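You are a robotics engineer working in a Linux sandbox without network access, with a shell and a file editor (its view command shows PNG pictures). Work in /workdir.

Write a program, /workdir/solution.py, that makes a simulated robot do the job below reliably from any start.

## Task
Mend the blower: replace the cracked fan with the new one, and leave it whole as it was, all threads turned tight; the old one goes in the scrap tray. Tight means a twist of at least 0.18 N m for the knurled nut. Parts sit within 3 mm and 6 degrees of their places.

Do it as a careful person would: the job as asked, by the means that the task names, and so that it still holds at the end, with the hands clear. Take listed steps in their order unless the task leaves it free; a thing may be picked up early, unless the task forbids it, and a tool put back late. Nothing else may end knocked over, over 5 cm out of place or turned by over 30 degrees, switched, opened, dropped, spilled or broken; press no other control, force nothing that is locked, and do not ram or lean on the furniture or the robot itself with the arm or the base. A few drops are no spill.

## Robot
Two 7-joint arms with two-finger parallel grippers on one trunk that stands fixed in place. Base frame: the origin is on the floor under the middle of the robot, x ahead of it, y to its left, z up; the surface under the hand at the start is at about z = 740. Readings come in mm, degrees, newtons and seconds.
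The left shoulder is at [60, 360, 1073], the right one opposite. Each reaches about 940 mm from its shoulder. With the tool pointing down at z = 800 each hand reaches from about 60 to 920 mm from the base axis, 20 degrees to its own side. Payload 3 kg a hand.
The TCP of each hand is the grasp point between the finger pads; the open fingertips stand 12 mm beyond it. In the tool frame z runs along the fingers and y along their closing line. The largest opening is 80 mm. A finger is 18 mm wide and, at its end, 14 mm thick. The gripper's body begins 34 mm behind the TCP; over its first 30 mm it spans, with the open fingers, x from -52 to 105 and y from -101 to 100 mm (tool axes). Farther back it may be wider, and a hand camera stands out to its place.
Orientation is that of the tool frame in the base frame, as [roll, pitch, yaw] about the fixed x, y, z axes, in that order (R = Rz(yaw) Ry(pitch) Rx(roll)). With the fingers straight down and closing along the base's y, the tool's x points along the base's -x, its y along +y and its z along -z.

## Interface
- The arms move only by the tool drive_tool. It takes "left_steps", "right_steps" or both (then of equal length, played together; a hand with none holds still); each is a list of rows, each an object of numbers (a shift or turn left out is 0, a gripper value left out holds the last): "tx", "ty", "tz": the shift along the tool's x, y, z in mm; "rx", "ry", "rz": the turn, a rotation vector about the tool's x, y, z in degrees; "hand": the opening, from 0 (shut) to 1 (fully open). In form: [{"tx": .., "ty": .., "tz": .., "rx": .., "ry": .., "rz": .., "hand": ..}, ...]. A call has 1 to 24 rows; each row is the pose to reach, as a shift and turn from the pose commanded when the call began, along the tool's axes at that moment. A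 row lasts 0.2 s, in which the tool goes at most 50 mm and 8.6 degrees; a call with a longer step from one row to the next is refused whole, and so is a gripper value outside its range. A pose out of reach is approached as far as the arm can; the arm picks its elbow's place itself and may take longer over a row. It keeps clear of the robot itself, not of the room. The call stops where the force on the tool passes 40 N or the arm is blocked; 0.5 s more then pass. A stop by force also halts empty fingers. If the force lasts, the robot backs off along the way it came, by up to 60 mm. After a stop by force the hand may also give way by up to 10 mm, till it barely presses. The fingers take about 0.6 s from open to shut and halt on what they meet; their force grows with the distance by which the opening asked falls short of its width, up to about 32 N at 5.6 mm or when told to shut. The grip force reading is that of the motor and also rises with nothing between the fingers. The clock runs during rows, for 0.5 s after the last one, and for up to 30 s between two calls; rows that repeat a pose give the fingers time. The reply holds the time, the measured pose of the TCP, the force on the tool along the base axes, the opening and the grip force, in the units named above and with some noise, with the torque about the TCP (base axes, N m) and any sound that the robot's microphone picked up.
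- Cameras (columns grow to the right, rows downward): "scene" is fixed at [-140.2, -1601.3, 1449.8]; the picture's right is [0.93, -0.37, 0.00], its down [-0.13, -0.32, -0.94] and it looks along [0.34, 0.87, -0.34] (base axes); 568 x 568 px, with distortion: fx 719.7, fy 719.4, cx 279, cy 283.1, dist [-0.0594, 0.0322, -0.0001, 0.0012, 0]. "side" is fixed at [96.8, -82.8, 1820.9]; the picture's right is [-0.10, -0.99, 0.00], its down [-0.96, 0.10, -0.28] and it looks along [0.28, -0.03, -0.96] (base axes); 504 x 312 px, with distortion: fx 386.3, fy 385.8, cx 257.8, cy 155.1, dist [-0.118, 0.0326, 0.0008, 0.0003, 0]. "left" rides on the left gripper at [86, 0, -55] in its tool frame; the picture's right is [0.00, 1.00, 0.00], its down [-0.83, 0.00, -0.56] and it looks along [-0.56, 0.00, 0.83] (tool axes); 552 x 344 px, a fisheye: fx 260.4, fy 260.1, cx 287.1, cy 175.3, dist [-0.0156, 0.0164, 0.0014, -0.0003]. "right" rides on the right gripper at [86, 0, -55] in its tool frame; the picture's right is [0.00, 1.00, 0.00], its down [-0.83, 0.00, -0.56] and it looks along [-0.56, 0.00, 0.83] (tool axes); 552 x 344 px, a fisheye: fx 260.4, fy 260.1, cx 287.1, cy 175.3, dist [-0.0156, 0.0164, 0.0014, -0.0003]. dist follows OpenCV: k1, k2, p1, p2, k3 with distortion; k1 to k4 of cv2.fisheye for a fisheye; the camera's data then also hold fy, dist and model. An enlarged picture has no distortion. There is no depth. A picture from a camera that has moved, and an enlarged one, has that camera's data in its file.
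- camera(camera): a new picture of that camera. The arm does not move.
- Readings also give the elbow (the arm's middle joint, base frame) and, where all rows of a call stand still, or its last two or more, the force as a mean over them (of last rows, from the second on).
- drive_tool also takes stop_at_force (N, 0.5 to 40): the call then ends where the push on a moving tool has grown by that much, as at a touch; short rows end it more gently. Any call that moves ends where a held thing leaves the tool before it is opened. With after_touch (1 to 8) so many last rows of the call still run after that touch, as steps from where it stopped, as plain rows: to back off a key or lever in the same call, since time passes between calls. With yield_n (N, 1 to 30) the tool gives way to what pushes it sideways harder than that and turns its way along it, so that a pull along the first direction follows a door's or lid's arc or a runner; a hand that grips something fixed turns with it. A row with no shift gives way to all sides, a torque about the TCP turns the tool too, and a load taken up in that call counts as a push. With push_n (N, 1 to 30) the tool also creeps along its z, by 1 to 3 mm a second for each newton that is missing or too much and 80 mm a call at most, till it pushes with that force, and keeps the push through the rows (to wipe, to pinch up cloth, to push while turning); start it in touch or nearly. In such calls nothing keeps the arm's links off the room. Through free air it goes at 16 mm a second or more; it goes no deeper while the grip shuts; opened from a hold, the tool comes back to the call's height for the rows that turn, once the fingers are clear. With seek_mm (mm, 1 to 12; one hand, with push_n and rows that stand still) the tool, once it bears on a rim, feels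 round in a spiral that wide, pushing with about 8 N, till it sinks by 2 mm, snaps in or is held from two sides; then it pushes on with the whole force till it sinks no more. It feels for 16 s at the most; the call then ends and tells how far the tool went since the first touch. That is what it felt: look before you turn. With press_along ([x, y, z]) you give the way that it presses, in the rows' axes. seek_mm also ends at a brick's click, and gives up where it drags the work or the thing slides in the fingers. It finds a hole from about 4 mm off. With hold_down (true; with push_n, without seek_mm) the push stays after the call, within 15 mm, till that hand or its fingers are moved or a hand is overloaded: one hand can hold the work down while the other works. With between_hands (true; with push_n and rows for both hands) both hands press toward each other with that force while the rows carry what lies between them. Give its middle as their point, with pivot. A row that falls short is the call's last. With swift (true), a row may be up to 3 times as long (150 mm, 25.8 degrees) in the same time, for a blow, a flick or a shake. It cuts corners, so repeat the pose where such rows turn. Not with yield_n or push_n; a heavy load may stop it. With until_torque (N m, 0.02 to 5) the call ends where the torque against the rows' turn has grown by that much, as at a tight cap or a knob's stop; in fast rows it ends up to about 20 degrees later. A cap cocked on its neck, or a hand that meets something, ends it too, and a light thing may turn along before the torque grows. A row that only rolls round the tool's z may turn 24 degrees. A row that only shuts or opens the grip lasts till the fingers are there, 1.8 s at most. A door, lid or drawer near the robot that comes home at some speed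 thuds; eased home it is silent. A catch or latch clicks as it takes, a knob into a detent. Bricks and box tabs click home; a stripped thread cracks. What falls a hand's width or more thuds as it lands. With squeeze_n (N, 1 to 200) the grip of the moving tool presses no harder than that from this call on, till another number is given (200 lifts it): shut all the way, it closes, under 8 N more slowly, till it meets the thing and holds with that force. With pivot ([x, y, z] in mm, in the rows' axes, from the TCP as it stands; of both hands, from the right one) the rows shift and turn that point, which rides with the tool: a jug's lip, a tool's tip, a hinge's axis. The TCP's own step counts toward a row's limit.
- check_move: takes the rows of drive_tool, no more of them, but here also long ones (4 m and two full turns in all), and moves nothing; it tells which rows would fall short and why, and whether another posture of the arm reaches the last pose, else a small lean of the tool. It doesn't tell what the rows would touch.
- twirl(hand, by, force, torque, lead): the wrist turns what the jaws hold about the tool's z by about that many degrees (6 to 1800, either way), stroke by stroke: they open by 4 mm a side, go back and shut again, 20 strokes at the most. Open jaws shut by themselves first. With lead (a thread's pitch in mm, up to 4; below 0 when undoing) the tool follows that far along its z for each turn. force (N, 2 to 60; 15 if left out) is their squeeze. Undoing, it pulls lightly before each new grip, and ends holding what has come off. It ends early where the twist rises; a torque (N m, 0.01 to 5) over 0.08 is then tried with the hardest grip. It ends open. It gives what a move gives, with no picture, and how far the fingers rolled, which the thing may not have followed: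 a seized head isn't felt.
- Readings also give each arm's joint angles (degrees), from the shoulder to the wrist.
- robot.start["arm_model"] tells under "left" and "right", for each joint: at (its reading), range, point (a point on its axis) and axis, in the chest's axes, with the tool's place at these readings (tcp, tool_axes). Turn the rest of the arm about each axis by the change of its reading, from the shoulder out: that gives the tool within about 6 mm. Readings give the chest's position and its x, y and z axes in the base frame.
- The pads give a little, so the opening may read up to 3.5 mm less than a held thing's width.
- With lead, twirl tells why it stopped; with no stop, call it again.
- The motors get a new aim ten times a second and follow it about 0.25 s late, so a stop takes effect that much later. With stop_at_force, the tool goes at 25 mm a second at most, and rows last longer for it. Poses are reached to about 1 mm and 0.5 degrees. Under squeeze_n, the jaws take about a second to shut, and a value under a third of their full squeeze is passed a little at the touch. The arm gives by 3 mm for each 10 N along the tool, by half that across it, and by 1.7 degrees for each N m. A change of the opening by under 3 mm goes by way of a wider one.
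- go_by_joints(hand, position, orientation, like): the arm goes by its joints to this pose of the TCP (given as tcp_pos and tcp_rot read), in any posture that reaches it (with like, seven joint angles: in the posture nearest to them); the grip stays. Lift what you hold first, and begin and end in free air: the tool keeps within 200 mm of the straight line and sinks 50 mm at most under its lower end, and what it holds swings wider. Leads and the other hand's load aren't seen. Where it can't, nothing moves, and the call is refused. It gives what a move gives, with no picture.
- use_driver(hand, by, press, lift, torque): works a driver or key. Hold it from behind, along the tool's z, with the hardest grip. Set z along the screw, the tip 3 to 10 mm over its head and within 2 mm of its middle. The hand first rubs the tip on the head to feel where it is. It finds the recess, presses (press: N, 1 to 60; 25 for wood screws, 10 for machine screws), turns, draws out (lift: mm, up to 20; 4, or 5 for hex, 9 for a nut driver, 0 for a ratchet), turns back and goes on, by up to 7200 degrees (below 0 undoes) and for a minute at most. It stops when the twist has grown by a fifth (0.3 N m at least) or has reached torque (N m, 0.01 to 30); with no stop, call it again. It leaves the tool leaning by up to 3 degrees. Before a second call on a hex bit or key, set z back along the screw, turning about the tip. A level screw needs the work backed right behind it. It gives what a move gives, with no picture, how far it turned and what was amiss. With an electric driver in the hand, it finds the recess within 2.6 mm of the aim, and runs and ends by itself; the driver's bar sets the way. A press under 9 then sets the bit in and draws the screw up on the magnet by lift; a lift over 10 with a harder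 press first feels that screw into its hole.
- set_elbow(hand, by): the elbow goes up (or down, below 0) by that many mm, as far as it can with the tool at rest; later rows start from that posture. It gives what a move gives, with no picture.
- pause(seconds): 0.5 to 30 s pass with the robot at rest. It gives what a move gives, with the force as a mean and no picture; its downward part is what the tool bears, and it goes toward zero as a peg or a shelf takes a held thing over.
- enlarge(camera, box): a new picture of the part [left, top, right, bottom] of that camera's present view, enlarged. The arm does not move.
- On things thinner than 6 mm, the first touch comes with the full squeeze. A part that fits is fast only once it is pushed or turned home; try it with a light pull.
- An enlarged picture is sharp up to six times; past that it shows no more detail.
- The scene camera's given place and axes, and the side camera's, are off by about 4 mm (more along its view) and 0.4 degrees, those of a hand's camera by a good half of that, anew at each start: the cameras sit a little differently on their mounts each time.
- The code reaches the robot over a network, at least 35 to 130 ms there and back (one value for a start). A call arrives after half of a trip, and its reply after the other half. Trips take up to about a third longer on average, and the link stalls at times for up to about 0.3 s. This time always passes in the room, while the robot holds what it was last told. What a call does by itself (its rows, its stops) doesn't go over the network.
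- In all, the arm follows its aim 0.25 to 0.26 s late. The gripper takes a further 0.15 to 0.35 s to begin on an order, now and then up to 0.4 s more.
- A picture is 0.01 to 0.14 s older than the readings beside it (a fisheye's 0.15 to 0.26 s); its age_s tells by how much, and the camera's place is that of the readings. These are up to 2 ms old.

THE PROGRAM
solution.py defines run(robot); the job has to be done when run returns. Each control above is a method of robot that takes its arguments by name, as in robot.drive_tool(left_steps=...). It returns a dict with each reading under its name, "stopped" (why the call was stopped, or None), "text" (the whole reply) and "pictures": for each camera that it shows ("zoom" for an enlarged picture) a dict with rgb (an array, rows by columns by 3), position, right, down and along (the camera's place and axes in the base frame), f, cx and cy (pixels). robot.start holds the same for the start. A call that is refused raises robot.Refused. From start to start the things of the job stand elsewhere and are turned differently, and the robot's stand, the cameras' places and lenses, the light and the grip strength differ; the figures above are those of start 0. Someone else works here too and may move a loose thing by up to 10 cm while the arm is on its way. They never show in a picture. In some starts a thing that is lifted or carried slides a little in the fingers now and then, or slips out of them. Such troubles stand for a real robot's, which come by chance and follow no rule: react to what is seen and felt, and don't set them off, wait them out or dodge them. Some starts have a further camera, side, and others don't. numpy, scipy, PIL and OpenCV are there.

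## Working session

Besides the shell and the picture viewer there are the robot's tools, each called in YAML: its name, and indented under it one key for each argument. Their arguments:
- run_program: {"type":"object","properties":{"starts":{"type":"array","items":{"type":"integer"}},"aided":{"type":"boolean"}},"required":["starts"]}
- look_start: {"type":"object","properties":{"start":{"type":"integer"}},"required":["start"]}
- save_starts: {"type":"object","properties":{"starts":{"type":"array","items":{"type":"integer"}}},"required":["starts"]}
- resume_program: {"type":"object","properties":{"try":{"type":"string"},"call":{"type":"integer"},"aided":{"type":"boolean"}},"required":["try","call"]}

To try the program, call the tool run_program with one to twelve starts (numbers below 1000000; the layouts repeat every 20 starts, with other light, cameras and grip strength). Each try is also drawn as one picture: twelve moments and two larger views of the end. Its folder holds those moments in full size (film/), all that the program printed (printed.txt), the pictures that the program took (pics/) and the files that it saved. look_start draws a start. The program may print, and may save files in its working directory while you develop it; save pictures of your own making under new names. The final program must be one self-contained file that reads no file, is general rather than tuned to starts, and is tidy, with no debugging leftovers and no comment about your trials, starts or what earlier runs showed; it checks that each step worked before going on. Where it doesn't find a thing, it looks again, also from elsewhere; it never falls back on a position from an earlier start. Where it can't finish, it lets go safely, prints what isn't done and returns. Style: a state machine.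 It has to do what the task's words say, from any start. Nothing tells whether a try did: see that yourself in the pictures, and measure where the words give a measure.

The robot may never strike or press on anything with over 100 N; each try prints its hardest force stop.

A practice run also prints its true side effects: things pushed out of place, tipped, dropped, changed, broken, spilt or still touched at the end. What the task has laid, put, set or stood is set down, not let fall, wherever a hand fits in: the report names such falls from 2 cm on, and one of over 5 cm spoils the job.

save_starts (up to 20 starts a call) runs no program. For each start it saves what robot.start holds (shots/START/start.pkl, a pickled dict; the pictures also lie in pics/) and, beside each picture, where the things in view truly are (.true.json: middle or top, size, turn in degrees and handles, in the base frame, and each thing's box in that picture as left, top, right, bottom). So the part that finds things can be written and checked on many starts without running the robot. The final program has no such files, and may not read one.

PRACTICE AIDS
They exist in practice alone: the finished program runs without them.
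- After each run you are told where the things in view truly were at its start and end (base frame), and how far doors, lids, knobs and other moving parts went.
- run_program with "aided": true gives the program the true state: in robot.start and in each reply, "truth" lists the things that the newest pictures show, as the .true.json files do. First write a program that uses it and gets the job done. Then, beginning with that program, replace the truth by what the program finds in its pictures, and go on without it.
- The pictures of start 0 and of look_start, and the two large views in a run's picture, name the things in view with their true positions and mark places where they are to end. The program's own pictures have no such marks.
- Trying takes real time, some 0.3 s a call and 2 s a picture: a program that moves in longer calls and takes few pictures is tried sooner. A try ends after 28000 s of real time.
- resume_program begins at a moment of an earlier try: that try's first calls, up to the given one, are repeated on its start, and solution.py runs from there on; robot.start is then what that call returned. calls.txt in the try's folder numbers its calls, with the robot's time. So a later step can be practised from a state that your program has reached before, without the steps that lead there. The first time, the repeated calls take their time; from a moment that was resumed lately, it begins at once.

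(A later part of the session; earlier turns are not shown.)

run_program:
  starts: [41,42,43,44,45,46,47,48,49,50,51,52]
  aided: true

```text
start 41: the program ran to its end; ended at 459 s after 265 calls; force stops 0; side effects: none; picture: runs/014_start41/film.png
truly, at the start (base frame, mm): fan housing middle [445.0, 58.0, 796.0], turned -61.0 degrees; fan middle [509.0, 408.0, 758.0], turned 29.0 degrees; knurled nut middle [445.0, 58.0, 839.0], turned -61.0 degrees; fan guard middle [445.0, 58.0, 858.0], turned -61.0 degrees; cracked fan middle [442.0, 54.0, 814.0], turned -61.0 degrees; scrap top [466.0, -334.0, 744.0], turned -119.0 degrees; leaflet middle [797.0, -60.0, 873.0], turned -96.0 degrees; scrap tray middle [466.0, -334.0, 755.0], turned -119.0 degrees
truly, at the end (base frame, mm): fan housing middle [443.0, 61.0, 796.0], turned -61.0 degrees; fan middle [440.0, 57.0, 814.0], turned -59.0 degrees; knurled nut middle [443.0, 61.0, 839.0], turned 21.0 degrees; fan guard middle [443.0, 61.0, 858.0], turned -61.0 degrees; cracked fan middle [464.0, -338.0, 762.0], turned -59.0 degrees; scrap top [466.0, -334.0, 744.0], turned -119.0 degrees; scrap tray middle [466.0, -334.0, 755.0], turned -119.0 degrees
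The blower is mended.

start 42: the program ran to its end; ended at 433 s after 249 calls; force stops 0; side effects: none; picture: runs/014_start42/film.png
truly, at the start (base frame, mm): fan housing middle [433.0, 16.0, 796.0], turned -44.0 degrees; fan middle [531.0, 382.0, 758.0], turned 10.0 degrees; knurled nut middle [433.0, 16.0, 839.0], turned -44.0 degrees; fan guard middle [433.0, 16.0, 858.0], turned -44.0 degrees; cracked fan middle [432.0, 11.0, 814.0], turned -44.0 degrees; scrap top [456.0, -294.0, 744.0], turned -90.0 degrees; scrap tray middle [456.0, -294.0, 755.0], turned -90.0 degrees; leaflet middle [733.0, 23.0, 873.0], turned -83.0 degrees
truly, at the end (base frame, mm): fan housing middle [433.0, 17.0, 796.0], turned -43.0 degrees; fan middle [431.0, 12.0, 814.0], turned -50.0 degrees; knurled nut middle [433.0, 17.0, 839.0], turned 78.0 degrees; fan guard middle [433.0, 17.0, 858.0], turned -44.0 degrees; cracked fan middle [455.0, -303.0, 762.0], turned -44.0 degrees; scrap top [456.0, -294.0, 744.0], turned -90.0 degrees; scrap tray middle [456.0, -294.0, 755.0], turned -90.0 degrees
The blower is mended.

start 43: the program ran to its end; ended at 460 s after 265 calls; force stops 0; side effects: none; picture: runs/014_start43/film.png
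truly, at the start (base frame, mm): fan housing middle [635.0, -44.0, 796.0], turned -66.0 degrees; fan middle [691.0, 288.0, 758.0], turned 170.0 degrees; knurled nut middle [635.0, -44.0, 839.0], turned -66.0 degrees; fan guard middle [635.0, -44.0, 858.0], turned -66.0 degrees; cracked fan middle [632.0, -48.0, 814.0], turned -66.0 degrees; scrap top [503.0, -381.0, 744.0], turned -93.0 degrees; scrap tray middle [503.0, -381.0, 755.0], turned -93.0 degrees
truly, at the end (base frame, mm): fan housing middle [635.0, -42.0, 796.0], turned -68.0 degrees; fan middle [633.0, -37.0, 814.0], turned 171.0 degrees; knurled nut middle [635.0, -42.0, 839.0], turned -20.0 degrees; fan guard middle [635.0, -42.0, 858.0], turned -66.0 degrees; cracked fan middle [497.0, -386.0, 762.0], turned -66.0 degrees; scrap top [503.0, -381.0, 744.0], turned -93.0 degrees; scrap tray middle [503.0, -381.0, 755.0], turned -93.0 degrees
The blower is mended.

start 44: the program ran to its end; ended at 490 s after 303 calls; force stops 0; side effects: none; picture: runs/014_start44/film.png
truly, at the start (base frame, mm): fan housing middle [520.0, 113.0, 796.0], turned -67.0 degrees; fan middle [438.0, 379.0, 758.0], turned -21.0 degrees; knurled nut middle [520.0, 113.0, 839.0], turned -67.0 degrees; fan guard middle [520.0, 113.0, 858.0], turned -67.0 degrees; cracked fan middle [516.0, 109.0, 814.0], turned -67.0 degrees; scrap top [443.0, -267.0, 744.0], turned -105.0 degrees; scrap tray middle [443.0, -267.0, 755.0], turned -105.0 degrees
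truly, at the end (base frame, mm): fan housing middle [517.0, 112.0, 796.0], turned -69.0 degrees; fan middle [513.0, 109.0, 814.0], turned -71.0 degrees; knurled nut middle [517.0, 112.0, 839.0], turned -20.0 degrees; fan guard middle [517.0, 112.0, 858.0], turned -63.0 degrees; cracked fan middle [439.0, -273.0, 762.0], turned -67.0 degrees; scrap top [443.0, -267.0, 744.0], turned -105.0 degrees; scrap tray middle [443.0, -267.0, 755.0], turned -105.0 degrees
Could not pick up the new fan: the fingers shut to 0 mm, which is not the new fan.
The blower is mended.

start 45: the program ran to its end; ended at 184 s after 102 calls; force stops 0; side effects: none; picture: runs/014_start45/film.png
truly, at the start (base frame, mm): fan housing middle [443.0, -81.0, 796.0], turned -141.0 degrees; fan middle [606.0, 186.0, 758.0], turned -96.0 degrees; knurled nut middle [443.0, -81.0, 839.0], turned -141.0 degrees; fan guard middle [443.0, -81.0, 858.0], turned -141.0 degrees; cracked fan middle [439.0, -79.0, 814.0], turned -141.0 degrees; scrap top [478.0, -397.0, 744.0], turned -123.0 degrees; scrap tray middle [478.0, -397.0, 755.0], turned -123.0 degrees; leaflet middle [769.0, -158.0, 873.0], turned -91.0 degrees
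truly, at the end (base frame, mm): fan housing middle [443.0, -81.0, 796.0], turned -140.0 degrees; fan middle [606.0, 186.0, 758.0], turned -96.0 degrees; knurled nut middle [305.0, -290.0, 747.0], turned 144.0 degrees; fan guard middle [361.0, 155.0, 754.0], turned -142.0 degrees; cracked fan middle [439.0, -79.0, 814.0], turned -140.0 degrees; scrap top [478.0, -397.0, 744.0], turned -123.0 degrees; scrap tray middle [478.0, -397.0, 755.0], turned -123.0 degrees
Could not lay the nut aside: the right hand fell short of its aim.
Could not lay the nut aside: the right hand fell short of its aim.
Could not lay the nut aside: the right hand fell short of its aim.
Could not lay the nut aside: the right hand fell short of its aim.
Could not clear the right hand: the right hand fell short of its aim.
Not done: lay the nut aside; take the cracked fan out; lay the cracked fan in the scrap tray; pick up the new fan; bring the new fan to the shaft; slide the new fan home; pick up the nut; bring the nut to the shaft; start the nut on its thread; run the nut down; tighten the nut; pick up the guard; bring the guard to the housing; press the guard on.

start 46: the program ran to its end; ended at 433 s after 241 calls; force stops 0; side effects: none; picture: runs/014_start46/film.png
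truly, at the start (base frame, mm): fan housing middle [441.0, -133.0, 796.0], turned -93.0 degrees; fan middle [453.0, 201.0, 758.0], turned -10.0 degrees; knurled nut middle [441.0, -133.0, 839.0], turned -93.0 degrees; fan guard middle [441.0, -133.0, 858.0], turned -93.0 degrees; cracked fan middle [436.0, -135.0, 814.0], turned -93.0 degrees; scrap top [437.0, -418.0, 744.0], turned -75.0 degrees; scrap tray middle [437.0, -418.0, 755.0], turned -75.0 degrees; leaflet middle [776.0, -195.0, 873.0], turned -100.0 degrees
truly, at the end (base frame, mm): fan housing middle [440.0, -134.0, 796.0], turned -93.0 degrees; fan middle [435.0, -136.0, 814.0], turned -92.0 degrees; knurled nut middle [440.0, -134.0, 839.0], turned 23.0 degrees; fan guard middle [440.0, -134.0, 858.0], turned -93.0 degrees; cracked fan middle [432.0, -420.0, 762.0], turned -93.0 degrees; scrap top [437.0, -418.0, 744.0], turned -75.0 degrees; scrap tray middle [437.0, -418.0, 755.0], turned -75.0 degrees
The blower is mended.

start 47: the program ran to its end; ended at 445 s after 232 calls; force stops 0; side effects: none; picture: runs/014_start47/film.png
truly, at the start (base frame, mm): fan housing middle [519.0, -190.0, 796.0], turned -73.0 degrees; fan middle [491.0, 80.0, 758.0], turned 165.0 degrees; knurled nut middle [519.0, -190.0, 839.0], turned -73.0 degrees; fan guard middle [519.0, -190.0, 858.0], turned -73.0 degrees; cracked fan middle [515.0, -194.0, 814.0], turned -73.0 degrees; scrap top [534.0, -455.0, 744.0], turned -93.0 degrees; scrap tray middle [534.0, -455.0, 755.0], turned -93.0 degrees; leaflet middle [827.0, -235.0, 873.0], turned -81.0 degrees
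truly, at the end (base frame, mm): fan housing middle [517.0, -191.0, 796.0], turned -72.0 degrees; fan middle [516.0, -186.0, 814.0], turned 166.0 degrees; knurled nut middle [517.0, -191.0, 839.0], turned 12.0 degrees; fan guard middle [517.0, -191.0, 858.0], turned -73.0 degrees; cracked fan middle [528.0, -460.0, 762.0], turned -72.0 degrees; scrap top [534.0, -455.0, 744.0], turned -93.0 degrees; scrap tray middle [534.0, -455.0, 755.0], turned -93.0 degrees
The blower is mended.

start 48: the program ran to its end; ended at 436 s after 259 calls; force stops 0; side effects: none; picture: runs/014_start48/film.png
truly, at the start (base frame, mm): fan housing middle [544.0, 31.0, 796.0], turned -93.0 degrees; fan middle [685.0, 448.0, 758.0], turned -124.0 degrees; knurled nut middle [544.0, 31.0, 839.0], turned -93.0 degrees; fan guard middle [544.0, 31.0, 858.0], turned -93.0 degrees; cracked fan middle [539.0, 29.0, 814.0], turned -93.0 degrees; scrap top [621.0, -260.0, 744.0], turned -82.0 degrees; scrap tray middle [621.0, -260.0, 755.0], turned -82.0 degrees; leaflet middle [893.0, 55.0, 873.0], turned -86.0 degrees
truly, at the end (base frame, mm): fan housing middle [542.0, 30.0, 796.0], turned -93.0 degrees; fan middle [543.0, 35.0, 814.0], turned 148.0 degrees; knurled nut middle [542.0, 30.0, 839.0], turned -106.0 degrees; fan guard middle [542.0, 30.0, 858.0], turned -93.0 degrees; cracked fan middle [614.0, -260.0, 762.0], turned -93.0 degrees; scrap top [621.0, -260.0, 744.0], turned -82.0 degrees; scrap tray middle [621.0, -260.0, 755.0], turned -82.0 degrees
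The blower is mended.

start 49: the program ran to its end; ended at 498 s after 276 calls; force stops 0; side effects: none; picture: runs/014_start49/film.png
truly, at the start (base frame, mm): fan housing middle [411.0, -46.0, 796.0], turned -107.0 degrees; fan middle [461.0, 323.0, 758.0], turned -152.0 degrees; knurled nut middle [411.0, -46.0, 839.0], turned -107.0 degrees; fan guard middle [411.0, -46.0, 858.0], turned -107.0 degrees; cracked fan middle [406.0, -47.0, 814.0], turned -107.0 degrees; scrap top [398.0, -344.0, 744.0], turned -66.0 degrees; scrap tray middle [398.0, -344.0, 755.0], turned -66.0 degrees; leaflet middle [715.0, -1.0, 873.0], turned -99.0 degrees
truly, at the end (base frame, mm): fan housing middle [409.0, -48.0, 796.0], turned -107.0 degrees; fan middle [410.0, -43.0, 814.0], turned 135.0 degrees; knurled nut middle [409.0, -48.0, 839.0], turned 8.0 degrees; fan guard middle [409.0, -48.0, 858.0], turned -105.0 degrees; cracked fan middle [394.0, -351.0, 762.0], turned -105.0 degrees; scrap top [398.0, -344.0, 744.0], turned -66.0 degrees; scrap tray middle [398.0, -344.0, 755.0], turned -66.0 degrees
Could not bring the new fan to the shaft: the new fan has left the fingers.
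Could not bring the new fan to the shaft: the new fan has left the fingers.
The blower is mended.

start 50: the program ran to its end; ended at 190 s after 105 calls; force stops 0; side effects: fu nut is still touched; picture: runs/014_start50/film.png
truly, at the start (base frame, mm): fan housing middle [412.0, -124.0, 796.0], turned -87.0 degrees; fan middle [521.0, 149.0, 758.0], turned 88.0 degrees; knurled nut middle [412.0, -124.0, 839.0], turned -87.0 degrees; fan guard middle [412.0, -124.0, 858.0], turned -87.0 degrees; cracked fan middle [408.0, -126.0, 814.0], turned -87.0 degrees; scrap top [410.0, -491.0, 744.0], turned -114.0 degrees; scrap tray middle [410.0, -491.0, 755.0], turned -114.0 degrees; leaflet middle [724.0, -255.0, 873.0], turned -103.0 degrees
truly, at the end (base frame, mm): fan housing middle [411.0, -123.0, 796.0], turned -87.0 degrees; fan middle [521.0, 149.0, 758.0], turned 88.0 degrees; knurled nut middle [311.0, -303.0, 892.0], turned -146.0 degrees; fan guard middle [361.0, 321.0, 754.0], turned -87.0 degrees; cracked fan middle [407.0, -126.0, 814.0], turned -87.0 degrees; scrap top [410.0, -491.0, 744.0], turned -114.0 degrees; scrap tray middle [410.0, -491.0, 755.0], turned -114.0 degrees; leaflet middle [724.0, -255.0, 873.0], turned -103.0 degrees
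Could not lay the nut aside: the right hand fell short of its aim.
Could not lay the nut aside: the right hand fell short of its aim.
Could not lay the nut aside: the right hand fell short of its aim.
Could not lay the nut aside: the right hand fell short of its aim.
Could not clear the right hand: the right hand fell short of its aim.
Not done: lay the nut aside; take the cracked fan out; lay the cracked fan in the scrap tray; pick up the new fan; bring the new fan to the shaft; slide the new fan home; pick up the nut; bring the nut to the shaft; start the nut on its thread; run the nut down; tighten the nut; pick up the guard; bring the guard to the housing; press the guard on.

start 51: the program ran to its end; ended at 477 s after 272 calls; force stops 0; side effects: none; picture: runs/014_start51/film.png
truly, at the start (base frame, mm): fan housing middle [441.0, -37.0, 796.0], turned -93.0 degrees; fan middle [417.0, 242.0, 758.0], turned 14.0 degrees; knurled nut middle [441.0, -37.0, 839.0], turned -93.0 degrees; fan guard middle [441.0, -37.0, 858.0], turned -93.0 degrees; cracked fan middle [436.0, -39.0, 814.0], turned -93.0 degrees; scrap top [408.0, -332.0, 744.0], turned -94.0 degrees; scrap tray middle [408.0, -332.0, 755.0], turned -94.0 degrees; leaflet middle [731.0, -66.0, 873.0], turned -99.0 degrees
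truly, at the end (base frame, mm): fan housing middle [440.0, -42.0, 796.0], turned -88.0 degrees; fan middle [444.0, -45.0, 814.0], turned 28.0 degrees; knurled nut middle [440.0, -42.0, 839.0], turned -15.0 degrees; fan guard middle [440.0, -42.0, 858.0], turned -94.0 degrees; cracked fan middle [402.0, -339.0, 762.0], turned -91.0 degrees; scrap top [408.0, -332.0, 744.0], turned -94.0 degrees; scrap tray middle [408.0, -332.0, 755.0], turned -94.0 degrees
Could not lay the cracked fan in the scrap tray: the cracked fan has left the fingers.
Could not bring the guard to the housing: the guard has left the fingers.
The blower is mended.

start 52: the program ran to its end; ended at 437 s after 250 calls; force stops 0; side effects: none; picture: runs/014_start52/film.png
truly, at the start (base frame, mm): fan housing middle [448.0, -40.0, 796.0], turned -90.0 degrees; fan middle [602.0, 271.0, 758.0], turned -109.0 degrees; knurled nut middle [448.0, -40.0, 839.0], turned -90.0 degrees; fan guard middle [448.0, -40.0, 858.0], turned -90.0 degrees; cracked fan middle [443.0, -42.0, 814.0], turned -90.0 degrees; scrap top [412.0, -332.0, 744.0], turned -92.0 degrees; leaflet middle [706.0, -97.0, 873.0], turned -95.0 degrees; scrap tray middle [412.0, -332.0, 755.0], turned -92.0 degrees
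truly, at the end (base frame, mm): fan housing middle [448.0, -42.0, 796.0], turned -89.0 degrees; fan middle [443.0, -44.0, 814.0], turned -86.0 degrees; knurled nut middle [448.0, -42.0, 839.0], turned -101.0 degrees; fan guard middle [448.0, -42.0, 858.0], turned -90.0 degrees; cracked fan middle [409.0, -336.0, 762.0], turned -90.0 degrees; scrap top [412.0, -332.0, 744.0], turned -92.0 degrees; scrap tray middle [412.0, -332.0, 755.0], turned -92.0 degrees
The blower is mended.
```

```bash
cd /workdir; for s in 45 50; do grep -B4 -m1 ">>> Could" runs/014_start$s/log.txt | cut -c1-300; done; echo; grep -B9 -A8 -m1 ">>> Could" runs/014_start44/log.txt | cut -c1-260
```

```text
   176.6 r drive n13 {'stop_at_force': 3.0} [305.7, -289.4, 754.9] [179.8, 0.1, 179.7] F [-0.8, 0.4, 0.9] T 0.03 w 28.2 38.3 stopped in row 11 (right hand): the force on the tool changed by as much as was asked; the commanded pose now lies on the row's line, as far along as the tool got
   177.8 r drive n1  [305.7, -289.4, 754.9] [179.8, 0.1, 179.7] F [0.9, -0.4, -0.6] T 0.0 w 47.2 0.0 
   179.0 r drive n3  [304.6, -290.4, 784.1] [179.8, 0.1, 179.7] F [-0.2, 0.1, 0.0] T 0.0 w 47.2 0.0 
   180.2 r drive n3  [290.2, -289.0, 800.3] [-179.8, 0.0, 179.8] F [-0.4, 0.1, 0.9] T 0.01 w 80.1 0.1 
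>>> Could not lay the nut aside: the right hand fell short of its aim.
STATE park_nut 169.2 | fan housing [ 411. -123.  852.] -87.0 0; fan [516. 147. 776.] 88.0 0; knurled nut [ 411. -123.  860.] 78.0 0; fan guard [361. 321. 769.] -87.0 0; cracked fan [ 412. -123.  832.] -87.0 0 | mounts [4.7, 1.53, -1.43, -0.27, -0.05, 0.02] [2.36, -0.83, -2.75, 0.09, 0.14, -0.02]
   170.5 r drive n1  [411.3, -122.3, 877.2] [179.8, 0.2, 43.8] F [-0.5, 0.4, -0.6] T 0.01 w 28.2 32.2 
   174.1 r drive n15  [411.2, -122.5, 877.1] [-180.0, 0.1, -179.6] F [-0.2, 0.0, -0.7] T -0.02 w 28.2 32.0 
   176.8 r drive n11  [312.6, -296.8, 877.2] [-179.8, -0.1, 179.7] F [-0.6, 0.1, -0.6] T -0.05 w 28.2 32.0 
>>> Could not lay the nut aside: the right hand fell short of its aim.

  MEASURE v20 new fan [437.2 383.7 776.1] axis [0. 0.] sup 0.87 intool [-26.1  -1.3  55.1] err [-0.8 -0.3  0.1] tilt 0 yaw -21.0
   236.5 l drive n3  [436.2, 381.6, 793.0] [-180.0, -0.1, 179.6] F [0.2, 0.2, 0.0] T 0.01 w 58.8 0.1 
   238.1 l drive n5 {'stop_at_force': 6.0} [437.7, 384.0, 777.1] [-180.0, -0.1, 179.6] F [0.2, 0.5, -0.6] T 0.02 w 58.8 0.0 
   238.9 l drive n1  [437.7, 384.2, 774.9] [-180.0, -0.1, 179.7] F [0.3, -0.2, 0.0] T -0.02 w 58.8 0.1 
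   239.7 l drive n1  [437.2, 385.1, 777.1] [179.8, 0.4, 179.6] F [0.3, 0.4, 0.6] T 0.03 w 58.8 0.0 
   240.4 l drive n1  [437.1, 382.7, 776.0] [-180.0, 0.0, 179.6] F [0.8, -0.5, 0.4] T 0.03 w 58.8 0.0 
   241.2 l drive n1  [436.7, 383.6, 775.7] [-180.0, -0.1, 179.6] F [-0.2, -0.9, 0.6] T -0.02 w 58.8 0.0 
   242.6 l drive n1  [437.7, 383.6, 776.2] [-180.0, -0.1, 179.6] F [0.2, 0.7, 0.0] T -0.03 w 0.0 24.0 
   244.1 l drive n1  [437.7, 383.6, 776.2] [-180.0, -0.1, 179.6] F [-0.2, -0.1, 0.5] T 0.03 w 59.0 0.1 
>>> Could not pick up the new fan: the fingers shut to 0 mm, which is not the new fan.
STATE recover 244.1 | fan housing [517. 113. 852.] -66.0 0; fan [480. 451. 776.] -21.0 0; knurled nut [339. -64. 754.] -143.0 0; fan guard [675. 395. 769.] -63.0 0; cracked fan [ 442. -269.  780.] -67.0 0 | mounts [-0.89, -0.13, 3.46, 0.17, -0.06, -0.02] [-2.9
   246.1 l drive n7  [411.8, 385.0, 936.0] [-179.9, -0.1, -179.9] F [0.6, -0.7, -0.4] T -0.01 w 80.2 0.1 
  FIND v22 new fan [482.2 451.2 776. ] sup 0.94 err [2.2 0.2 0. ] tilt 0 yaw -21.0
  MEASURE v23 new fan [479.5 449.9 775.5] axis [-0.1 -0.6] sup 0.91 intool [-68.1  65.1 160.3] err [-0.5 -1.1 -0.5] tilt 0 yaw -21.0
STATE pick_new_fan 246.1 | fan housing [517. 113. 852.] -66.0 0; fan [480. 451. 776.] -21.0 0; knurled nut [339. -64. 754.] -143.0 0; fan guard [675. 395. 769.] -63.0 0; cracked fan [ 442. -269.  780.] -67.0 0 | mounts [-0.89, -0.13, 3.46, 0.17, -0.06, -0.02] 
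   249.8 l drive n11  [491.0, 111.6, 908.2] [-179.9, -0.1, -179.9] F [-0.4, 0.7, 0.0] T -0.02 w 80.2 0.0 
  MEASURE v24 housing [516.8 111.7 851.3] axis [0. 0.] sup 0.59 intool [-25.9   0.2  56.8] err [-0.2 -1.3 -0.7] tilt 0 yaw -66.0
   253.4 l drive n13  [453.9, 452.2, 911.1] [-179.9, 0.4, -180.0] F [-0.5, 0.6, 0.1] T 0.0 w 80.2 0.0 
```

```bash
cd /workdir; for s in 49 51; do echo "== $s"; grep -B4 -A6 ">>> Could" runs/014_start$s/log.txt | sed 's/| mounts.*//; s/the commanded pose.*//' | cut -c1-240; done
```

```text
== 49
   240.4 l drive n1  [466.7, 318.9, 775.8] [-180.0, 0.0, -179.8] F [-0.6, -0.5, -0.1] T -0.02 w 58.4 0.1 
   242.2 l drive n1  [466.7, 318.9, 776.0] [-179.9, 0.0, -179.8] F [0.7, -0.1, 1.0] T -0.02 w 40.7 36.6 
STATE bring_new_fan 242.2 | fan housing [410. -47. 852.] -105.0 0; fan [466. 319. 777.] -152.0 0; knurled nut [ 496. -515.  754.] 180.0 0; fan guard [610. 510. 769.] -105.0 0; cracked fan [ 399. -350.  780.] -105.0 0 
   244.8 l drive n8  [467.4, 319.3, 905.8] [-180.0, 0.0, -179.8] F [0.4, 0.1, 0.0] T 0.02 w 0.2 23.2 stopped in row 8 (left hand): the held thing left the tool; 
>>> Could not bring the new fan to the shaft: the new fan has left the fingers.
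STATE recover 244.8 | fan housing [410. -47. 852.] -105.0 0; fan [468. 318. 776.] -139.0 0; knurled nut [ 496. -515.  754.] 180.0 0; fan guard [610. 510. 769.] -105.0 0; cracked fan [ 399. -350.  780.] -105.0 0 
   246.0 l drive n3  [442.1, 318.5, 937.0] [-179.9, 0.3, 179.7] F [0.1, -0.2, 0.3] T 0.01 w 79.9 0.1 
  FIND v22 new fan [469.9 319.3 776. ] sup 1.00 err [1.9 1.3 0. ] tilt 0 yaw -139.0
  MEASURE v23 new fan [467.  317.9 777.4] axis [ 0.4 -0.9] sup 0.98 intool [-24.1  -0.2 159.7] err [-1.  -0.1  1.4] tilt 0 yaw -139.0
STATE pick_new_fan 246.0 | fan housing [410. -47. 852.] -105.0 0; fan [468. 318. 776.] -139.0 0; knurled nut [ 496. -515.  754.] 180.0 0; fan guard [610. 510. 769.] -105.0 0; cracked fan [ 399. -350.  780.] -105.0 0 
   250.4 l drive n14  [386.4, -47.1, 906.3] [-179.9, -0.2, 180.0] F [0.5, -0.3, -0.2] T 0.0 w 79.9 0.1 
--
   261.9 l drive n1  [468.5, 317.7, 776.8] [-179.9, -0.3, 179.7] F [-0.2, 0.6, 0.5] T 0.03 w 58.7 0.1 
   263.7 l drive n1  [468.6, 317.7, 776.9] [-179.9, -0.3, 179.7] F [-0.6, -0.3, -0.4] T 0.0 w 40.5 36.5 
STATE bring_new_fan 263.7 | fan housing [410. -47. 852.] -105.0 0; fan [468. 318. 776.] -140.0 0; knurled nut [ 496. -515.  754.] 180.0 0; fan guard [610. 510. 769.] -105.0 0; cracked fan [ 399. -350.  780.] -105.0 0 
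   266.3 l drive n8  [468.6, 318.0, 906.1] [-179.8, -0.1, 179.7] F [-0.4, 0.2, 0.1] T 0.02 w 0.0 25.7 stopped in row 8 (left hand): the held thing left the tool; 
>>> Could not bring the new fan to the shaft: the new fan has left the fingers.
STATE recover 266.3 | fan housing [410. -47. 852.] -105.0 0; fan [476. 346. 776.] -152.0 0; knurled nut [ 496. -515.  754.] 180.0 0; fan guard [610. 510. 769.] -105.0 0; cracked fan [ 399. -350.  780.] -105.0 0 
   267.6 l drive n3  [442.8, 317.9, 936.3] [-179.9, 0.0, -179.9] F [0.1, 0.5, -0.3] T -0.01 w 80.0 0.0 
  FIND v27 new fan [478.6 345.5 776. ] sup 0.98 err [ 2.6 -0.5  0. ] tilt 0 yaw -152.0
  MEASURE v28 new fan [476.4 345.9 775.9] axis [-0.5 -0.8] sup 0.95 intool [-33.6  28.2 160.4] err [ 0.4 -0.1 -0.1] tilt 0 yaw -152.0
STATE pick_new_fan 267.6 | fan housing [410. -47. 852.] -105.0 0; fan [476. 346. 776.] -152.0 0; knurled nut [ 496. -515.  754.] 180.0 0; fan guard [610. 510. 769.] -105.0 0; cracked fan [ 399. -350.  780.] -105.0 0 
   272.2 l drive n14  [384.2, -46.5, 908.3] [179.8, 0.0, 179.8] F [0.0, 0.4, -0.3] T 0.01 w 80.0 0.2 
== 51
   186.2 r drive n1  [440.5, -37.5, 832.0] [179.8, 0.1, 180.0] F [0.4, -0.8, -0.7] T 0.0 w 41.3 38.0 
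   189.0 r drive n11 {'stop_at_force': 10.0} [440.1, -37.9, 883.9] [179.8, -0.1, 180.0] F [0.4, -0.3, -1.4] T 0.0 w 41.3 38.4 
STATE scrap_old_fan 189.0 | fan housing [440. -38. 852.] -92.0 0; fan [414. 246. 776.] 14.0 0; knurled nut [ 375. -525.  754.] -180.0 0; fan guard [605. 391. 769.] -93.0 0; cracked fan [440. -38. 885.] -92.0 0 
   190.8 r drive n3  [440.3, -37.9, 905.3] [-180.0, 0.0, 179.9] F [-0.2, -0.1, 0.0] T 0.0 w 0.0 29.2 stopped in row 3 (right hand): the held thing left the tool; 
>>> Could not lay the cracked fan in the scrap tray: the cracked fan has left the fingers.
STATE recover 190.8 | fan housing [440. -38. 852.] -92.0 0; fan [414. 246. 776.] 14.0 0; knurled nut [ 375. -525.  754.] -180.0 0; fan guard [605. 391. 769.] -93.0 0; cracked fan [440. -38. 832.] -92.0 0 
   192.0 r drive n3  [414.6, -37.4, 936.2] [179.7, -0.1, 179.9] F [0.2, -0.7, 0.7] T -0.02 w 79.9 0.1 
  FIND v17 cracked fan [440.3 -42.9 832. ] sup 0.93 err [ 0.3 -4.9  0. ] tilt 0 yaw -92.0
  MEASURE v18 cracked fan [439.6 -38.4 832.4] axis [0.2 0.5] sup 0.82 intool [-25.1  -1.5 103.8] err [-0.4 -0.4  0.4] tilt 0 yaw -92.0
STATE pull_old_fan 192.0 | fan housing [440. -38. 852.] -92.0 0; fan [414. 246. 776.] 14.0 0; knurled nut [ 375. -525.  754.] -180.0 0; fan guard [605. 391. 769.] -93.0 0; cracked fan [440. -38. 832.] -92.0 0 
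   193.9 r drive n3  [416.4, -38.4, 887.1] [-179.6, 0.1, 179.9] F [-0.3, -1.0, 0.7] T -0.04 w 79.9 0.2 
--
   430.6 l drive n1  [605.2, 390.2, 767.5] [-179.8, 0.3, -180.0] F [-0.1, 0.1, -0.6] T 0.0 w 42.0 38.2 
STATE bring_guard 430.6 | fan housing [440. -42. 852.] -88.0 0; fan [440. -42. 832.] 28.0 0; knurled nut [440. -42. 846.] -15.0 0; fan guard [605. 390. 769.] -93.0 0; cracked fan [ 407. -337.  780.] -91.0 0 
   432.7 l drive n8  [604.7, 389.4, 901.4] [-179.8, 0.0, -179.9] F [-0.6, -0.1, -0.7] T -0.02 w 42.0 38.1 
   435.4 l drive n20  [524.5, 179.1, 900.6] [179.9, -0.2, 179.9] F [-0.7, -2.0, 1.1] T 0.0 w 0.2 26.4 heard: thud | stopped in row 11 (left hand): the held thing left the tool; 
>>> Could not bring the guard to the housing: the guard has left the fingers.
STATE recover 435.4 | fan housing [440. -42. 852.] -88.0 0; fan [440. -42. 832.] 28.0 0; knurled nut [440. -42. 846.] -15.0 0; fan guard [578. 311. 769.] -94.0 0; cracked fan [ 407. -337.  780.] -91.0 0 
   436.6 l drive n3  [498.5, 181.4, 935.5] [-180.0, 0.2, 179.9] F [0.5, -1.0, -0.3] T 0.01 w 80.0 0.0 
  FIND v35 guard [578.5 311.1 769. ] sup 0.60 err [0.5 0.1 0. ] tilt 0 yaw -94.0
  MEASURE v36 guard [578.9 311.6 768.8] axis [ 0.2 -0.2] sup 0.77 intool [-79.6 130.4 167. ] err [ 0.9  0.6 -0.2] tilt 0 yaw -94.0
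STATE pick_guard 436.6 | fan housing [440. -42. 852.] -88.0 0; fan [440. -42. 832.] 28.0 0; knurled nut [440. -42. 846.] -15.0 0; fan guard [578. 311. 769.] -94.0 0; cracked fan [ 407. -337.  780.] -91.0 0 
   441.1 l drive n10  [416.8, -43.6, 909.7] [180.0, -0.3, -179.8] F [0.7, -0.5, -0.4] T -0.05 w 80.0 0.1 
```

```bash
cd /workdir && ls && wc -l src/* && cat src/a_head.py src/b_vision.py
```

```text
__pycache__
build.sh
dev
pics
runs
shots
solution.py
src
start0
   64 src/a_head.py
  227 src/b_vision.py
  247 src/c_arm.py
  507 src/d_job.py
 1045 total
"""Mend the blower: exchange its cracked fan for the new one.

The left hand takes the guard and the new fan, the right hand the nut and the
cracked fan. Everything is found with the hand cameras. Lengths are in mm,
angles in degrees, places in the base frame.
"""
import math
from collections import Counter, namedtuple

import cv2
import numpy as np
from scipy import ndimage, optimize, signal
from scipy.spatial.transform import Rotation

UP = np.array([0.0, 0.0, 1.0])
BENCH_Z = 740.0
RIM_Z = BENCH_Z + 112.0
TRAY_FLOOR_Z = BENCH_Z + 4.0
TRAY_RIM_Z = BENCH_Z + 30.0
TRAY_SIDE = 220.0

# A round part is placed by the middle of its top face.
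#   circles: its edges as (radius, height over the top), the plainest first
#   seat:    height of its top on the blower
#   grip:    height of the TCP over its top when it is held
#   width:   diameter where it is held
Shape = namedtuple('Shape', 'name circles radius height seat grip width')

HOUSING = Shape('housing', ((91.6, 0), (87.8, 0)), 100.0, 112.0, RIM_Z, None, None)
GUARD = Shape('guard', (*((radius, -16.6) for radius in (96.5, 87.15, 73.25, 70.75, 56.25, 53.75, 39.25, 36.75)),
                        (18.9, 0)), 97.0, 29.0, RIM_Z + 20.0, -1.2, 42.0)
NUT = Shape('nut', ((14.7, 0), (5.25, 0), (4.25, -1.0)), 15.0, 14.0, RIM_Z - 6.0, 0.7, 29.0)
NEW_FAN = Shape('new fan', ((20.7, 0), (5.5, 0), (4.2, -1.3)), 82.0, 36.0, RIM_Z - 20.0, 0.0, 41.0)
OLD_FAN = NEW_FAN._replace(name='cracked fan')

Pose = namedtuple('Pose', 'top axis support')


def turned(axis, angle):
    return Rotation.from_euler(axis, angle, degrees=True).as_matrix()


def wrapped(angle, period=360.0):
    return (angle + period / 2) % period - period / 2


def at_height(point, z):
    return np.array([point[0], point[1], z], float)


def apart(a, b):
    """Level distance between two points."""
    return math.hypot(a[0] - b[0], a[1] - b[1])


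def angle_between(a, b):
    return math.degrees(math.acos(min(1.0, float(np.dot(a, b)))))


def frame_about(axis):
    """The least turn that takes the vertical to this axis."""
    hinge = np.cross(UP, axis)
    return Rotation.from_rotvec(hinge / np.sinc(math.acos(min(1.0, axis[2])) / math.pi)).as_matrix()


# ---------------------------------------------------------------- pictures

class View:
    """A picture of a hand camera, with the tool's pose and opening at that time.

    `mount` corrects the camera's given place: a shift and a turn in tool axes.
    """

    def __init__(self, picture, tcp, tool, opening, mount):
        self.picture, self.tcp, self.tool, self.opening, self.mount = picture, tcp, tool, opening, mount
        self.image = picture['rgb'].astype(np.float32)

    def project(self, points, mount=None):
        mount = self.mount if mount is None else mount
        lens = self.picture
        axes = np.array([lens['right'], lens['down'], lens['along']]).T
        axes = Rotation.from_rotvec(self.tool @ mount[3:], degrees=True).as_matrix() @ axes
        x, y, z = np.moveaxis((points - lens['position'] - self.tool @ mount[:3]) @ axes, -1, 0)
        if lens.get('model') == 'fisheye':
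            off_axis = np.hypot(x, y) + 1e-9
            angle = np.arctan2(off_axis, z)
            scale = angle * np.polyval([*lens['dist'][::-1], 1.0], angle ** 2) / off_axis
        else:
            scale = 1.0 / np.maximum(z, 1e-3)
        return np.stack([lens['cx'] + lens['f'] * scale * x,
                         lens['cy'] + lens.get('fy', lens['f']) * scale * y], -1)

    def sample(self, points):
        """Colours at a 2-d array of points, and which of them the picture shows."""
        pixels = self.project(points).astype(np.float32)
        colours = cv2.remap(self.image, pixels[..., 0], pixels[..., 1], cv2.INTER_LINEAR)
        rows, columns = self.image.shape[:2]
        inside = ((pixels > 1) & (pixels < (columns - 2, rows - 2))).all(-1)
        return colours, inside

    def clear_of_hand(self, points):
        """Which points neither the fingers nor the gripper's body hide."""
        eye = (np.array(self.picture['position']) - self.tcp) @ self.tool
        ray = (points - self.picture['position']) @ self.tool
        crossing = eye + ray * ((12.0 - eye[0]) / np.minimum(ray[..., :1], -1e-6))
        beside, behind = np.abs(crossing[..., 1]), crossing[..., 2]
        return (behind > 18) | ((beside < self.opening / 2 - 8) & (behind > -22))

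    def tints(self, points):
        """Masks of the colours in the job, judged against the bench's green."""
        red, green, blue = np.moveaxis(self.image + 2, -1, 0)
        bench = (green > 1.15 * red) & (green > 1.03 * blue) & (green > 40)
        usual = np.median(self.image[bench] + 2, 0) if bench.sum() > 500 else np.array([100.0, 140.0, 125.0])
        colours, seen = self.sample(points)
        seen &= self.clear_of_hand(points) & (colours.max(-1) > 12)
        red, green, blue = np.moveaxis(np.log((colours + 2) / usual), -1, 0)
        warm, cool = red - green, blue - green
        masks = {'green': (np.abs(warm) < 0.16) & (np.abs(cool) < 0.13),
                 'white': (warm > 0.18) & (warm < 0.55) & (cool > -0.05) & (green > 0.15),
                 'tan': (warm > 0.25) & (warm < 0.65) & (cool < -0.08) & (cool > -0.5),
                 'brass': (warm > 0.45) & (cool < -0.5),
                 'red': (warm > 0.7) & (cool > -0.25)}
        return {'seen': seen, **{name: mask & seen for name, mask in masks.items()}}


def square(half, cell):
    """x and y of the cells of a square about the origin."""
    steps = np.arange(-math.ceil(half / cell), math.ceil(half / cell) + 1) * cell
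    return np.meshgrid(steps, steps, indexing='ij')


def plane(origin, half, cell, axis=UP):
    """Points of a square about origin, at right angles to axis."""
    x, y = square(half, cell)
    frame = frame_about(axis)
    return origin + x[..., None] * frame[:, 0] + y[..., None] * frame[:, 1]


def correlate(field, kernel):
    return signal.fftconvolve(field, kernel[::-1, ::-1], 'same')


def peak(scores, points, origin, reach):
    """The best score within reach of origin, and its index."""
    scores = np.where(np.linalg.norm(points - origin, axis=-1) <= reach, scores, -np.inf)
    index = np.unravel_index(np.argmax(scores), scores.shape)
    return float(scores[index]), index


def vote_circles(view, shape, top, axis, reach, cell):
    """Where, within reach of top and in its plane, edges run as the shape's circles do."""
    level = shape.circles[0][1]
    radii = [radius for radius, height in shape.circles if height == level]
    origin = top + level * axis
    points = plane(origin, reach + max(radii) + 4 * cell, cell, axis)
    colours, inside = view.sample(points)
    shades = cv2.GaussianBlur(np.log(colours + 15), (0, 0), 0.7)
    slope = np.gradient(shades, axis=0) + 1j * np.gradient(shades, axis=1)
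    edges = (slope ** 2).sum(-1) / ((np.abs(slope) ** 2).sum(-1) + 0.03 ** 2)
    edges *= ndimage.binary_erosion(inside, iterations=3)
    x, y = square(max(radii) + 3 * cell, cell)
    rings = sum(np.exp(-((np.hypot(x, y) - radius) / cell) ** 2) / math.sqrt(radius) for radius in radii)
    votes = correlate(edges, rings / rings.sum() * np.exp(-2j * np.arctan2(y, x))).real
    score, index = peak(votes, points, origin, reach)
    return Pose(points[index] - level * axis, axis, score)


def circle_points(shape, top, axis):
    """Points all round the shape's circles, and the outward direction at each."""
    frame = frame_about(axis)
    points, outward = [], []
    for radius, height in shape.circles:
        angles = np.linspace(0, 2 * math.pi, round(16 * math.sqrt(radius)), endpoint=False)
        outward.append(np.outer(np.cos(angles), frame[:, 0]) + np.outer(np.sin(angles), frame[:, 1]))
        points.append(top + height * axis + radius * outward[-1])
    return np.concatenate(points), np.concatenate(outward)


def trace_edges(view, points, outward, window):
    """The edge nearest to each point: its pixel, the mm per pixel across it, and whether there is one."""
    step = window / 10
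    offsets = np.arange(-13, 14) * step
    colours, inside = view.sample(points[:, None] + offsets[:, None] * outward[:, None])
    slope = np.linalg.norm(ndimage.gaussian_filter1d(colours, 1.5, axis=1, order=1), axis=-1)
    crest = (slope >= np.roll(slope, 1, 1)) & (slope > np.roll(slope, -1, 1)) & (np.abs(offsets) <= window)
    merit = crest * slope * np.exp(-(offsets / window) ** 2)
    best = np.clip(merit.argmax(1), 1, len(offsets) - 2)
    before, height, after = (slope[np.arange(len(points)), best + k] for k in (-1, 0, 1))
    between = np.clip(0.5 * (after - before) / np.maximum(2 * height - before - after, 1e-9), -0.5, 0.5)
    edge = points + (offsets[best] + step * between)[:, None] * outward
    pixels = view.project(edge)
    along = view.project(edge + 0.1 * np.cross(np.cross(outward[0], outward[1]), outward)) - pixels
    across = along[:, ::-1] * (1, -1)
    across /= ((view.project(edge + 0.1 * outward) - pixels) * across).sum(1, keepdims=True) / 0.1
    found = inside.all(1) & crest.any(1) & (height > 0.3) & (height > 1.5 * np.median(slope, 1))
    return pixels, across, found


def fit_circles(views, shape, pose, slack, calibrate=False):
    """Refine a pose on the edges in the views.

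    slack is how far it may be off: sideways, in height and in tilt. With
    calibrate the camera's mount is refined too, for which the views must differ.
    """
    sideways, height, tilt = slack
    spread = np.array([sideways, sideways, height, tilt, tilt] + [3.0 * calibrate] * 3 + [0.3 * calibrate] * 3)
    free = spread > 0
    mount, first_mount = views[0].mount, views[0].mount.copy()

    def unpack(values):
        change = np.zeros(11)
        change[free] = values * spread[free]
        axis = Rotation.from_rotvec([*change[3:5], 0], degrees=True).apply(pose.axis)
        return pose.top + change[:3], axis, first_mount + change[5:]

    def misses(values, traces):
        top, axis, trial_mount = unpack(values)
        points = circle_points(shape, top, axis)[0]
        return np.concatenate([((pixels - view.project(points, trial_mount)) * across).sum(1)[found]
                               for view, (pixels, across, found) in zip(views, traces)])

    def cost(values, traces):
        miss = misses(values, traces) / 0.3
        weight = math.sqrt(60.0 * len(views) / max(len(miss), 1))
        return np.concatenate([weight * np.sign(miss) * np.sqrt(np.log1p(miss ** 2)), values])

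    values = np.zeros(free.sum())
    for window in (1.6, 1.1, 0.8):
        top, axis, mount[:] = unpack(values)
        points, outward = circle_points(shape, top, axis)
        traces = [trace_edges(view, points, outward, window) for view in views]
        values = optimize.least_squares(cost, values, args=(traces,), x_scale='jac', ftol=1e-4).x
    top, axis, mount[:] = unpack(values)
    return Pose(top, axis, (np.abs(misses(values, traces)) < 0.35).sum() / (len(points) * len(views)))


def blade_waves(mask, cell):
    """How strongly a mask repeats three times round each cell; the phase gives the blades' turn."""
    x, y = square(75, cell)
    band = (np.hypot(x, y) > 30) & (np.hypot(x, y) < 70)
    return correlate(mask.astype(float), band * np.exp(3j * np.arctan2(y, x)) / band.sum())


def find_fan(view, tint, top, reach):
    """A three-bladed thing of this tint: its pose, and the turn of its blades."""
    cell = 2.5
    blades = top - 24.0 * UP
    points = plane(blades, reach + 110, cell)
    tints = view.tints(points)
    radius = np.hypot(*square(105, cell))
    hub, around = radius < 18, (radius > 90) & (radius < 105)
    own = tints[tint]
    ground = tints['green'] if tint == 'white' else tints['seen'] & ~own
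    contrast = own.astype(float) - ground
    waves = blade_waves(contrast, cell)
    scores = (np.abs(waves) + 0.15 * correlate(contrast, hub / hub.sum())
              - 0.3 * correlate(contrast, around / around.sum()))
    score, index = peak(scores, points, blades, reach)
    return Pose(at_height(points[index], top[2]), UP, score), math.degrees(np.angle(waves[index])) / 3


def find_nut(view, top, reach):
    """A brass patch of the nut's size."""
    cell = 1.5
    middle = top - NUT.height / 2 * UP
    points = plane(middle, reach + 35, cell)
    brass = view.tints(points)['brass'].astype(float)
    radius = np.hypot(*square(32, cell))
    inner, outer = radius < 15, (radius > 24) & (radius < 32)
    score, index = peak(correlate(brass, inner / inner.sum() - outer / outer.sum()), points, middle, reach)
    return Pose(at_height(points[index], top[2]), UP, score)


def find_tray(view, near, reach):
    """The red square of the scrap tray: the middle of its rim, and its turn."""
    cell = 3.0
    near = at_height(near, TRAY_RIM_Z)
    points = plane(near, reach + TRAY_SIDE, cell)
    tints = view.tints(points)
    contrast = tints['red'].astype(float) - tints['green']
    x, y = square(0.8 * TRAY_SIDE, cell)
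    best = (-np.inf, None, None)
    for turn in range(0, 90, 5):
        spun = (x + 1j * y) * np.exp(-1j * math.radians(turn))
        out = np.maximum(np.abs(spun.real), np.abs(spun.imag)) - TRAY_SIDE / 2
        kernel = (out < 0).astype(float) - ((out >= 0) & (out < 15))
        score, index = peak(correlate(contrast, kernel / np.abs(kernel).sum()), points, near, reach)
        if score > best[0]:
            best = (score, points[index], turn)
    return Pose(best[1], UP, best[0]), best[2]
```

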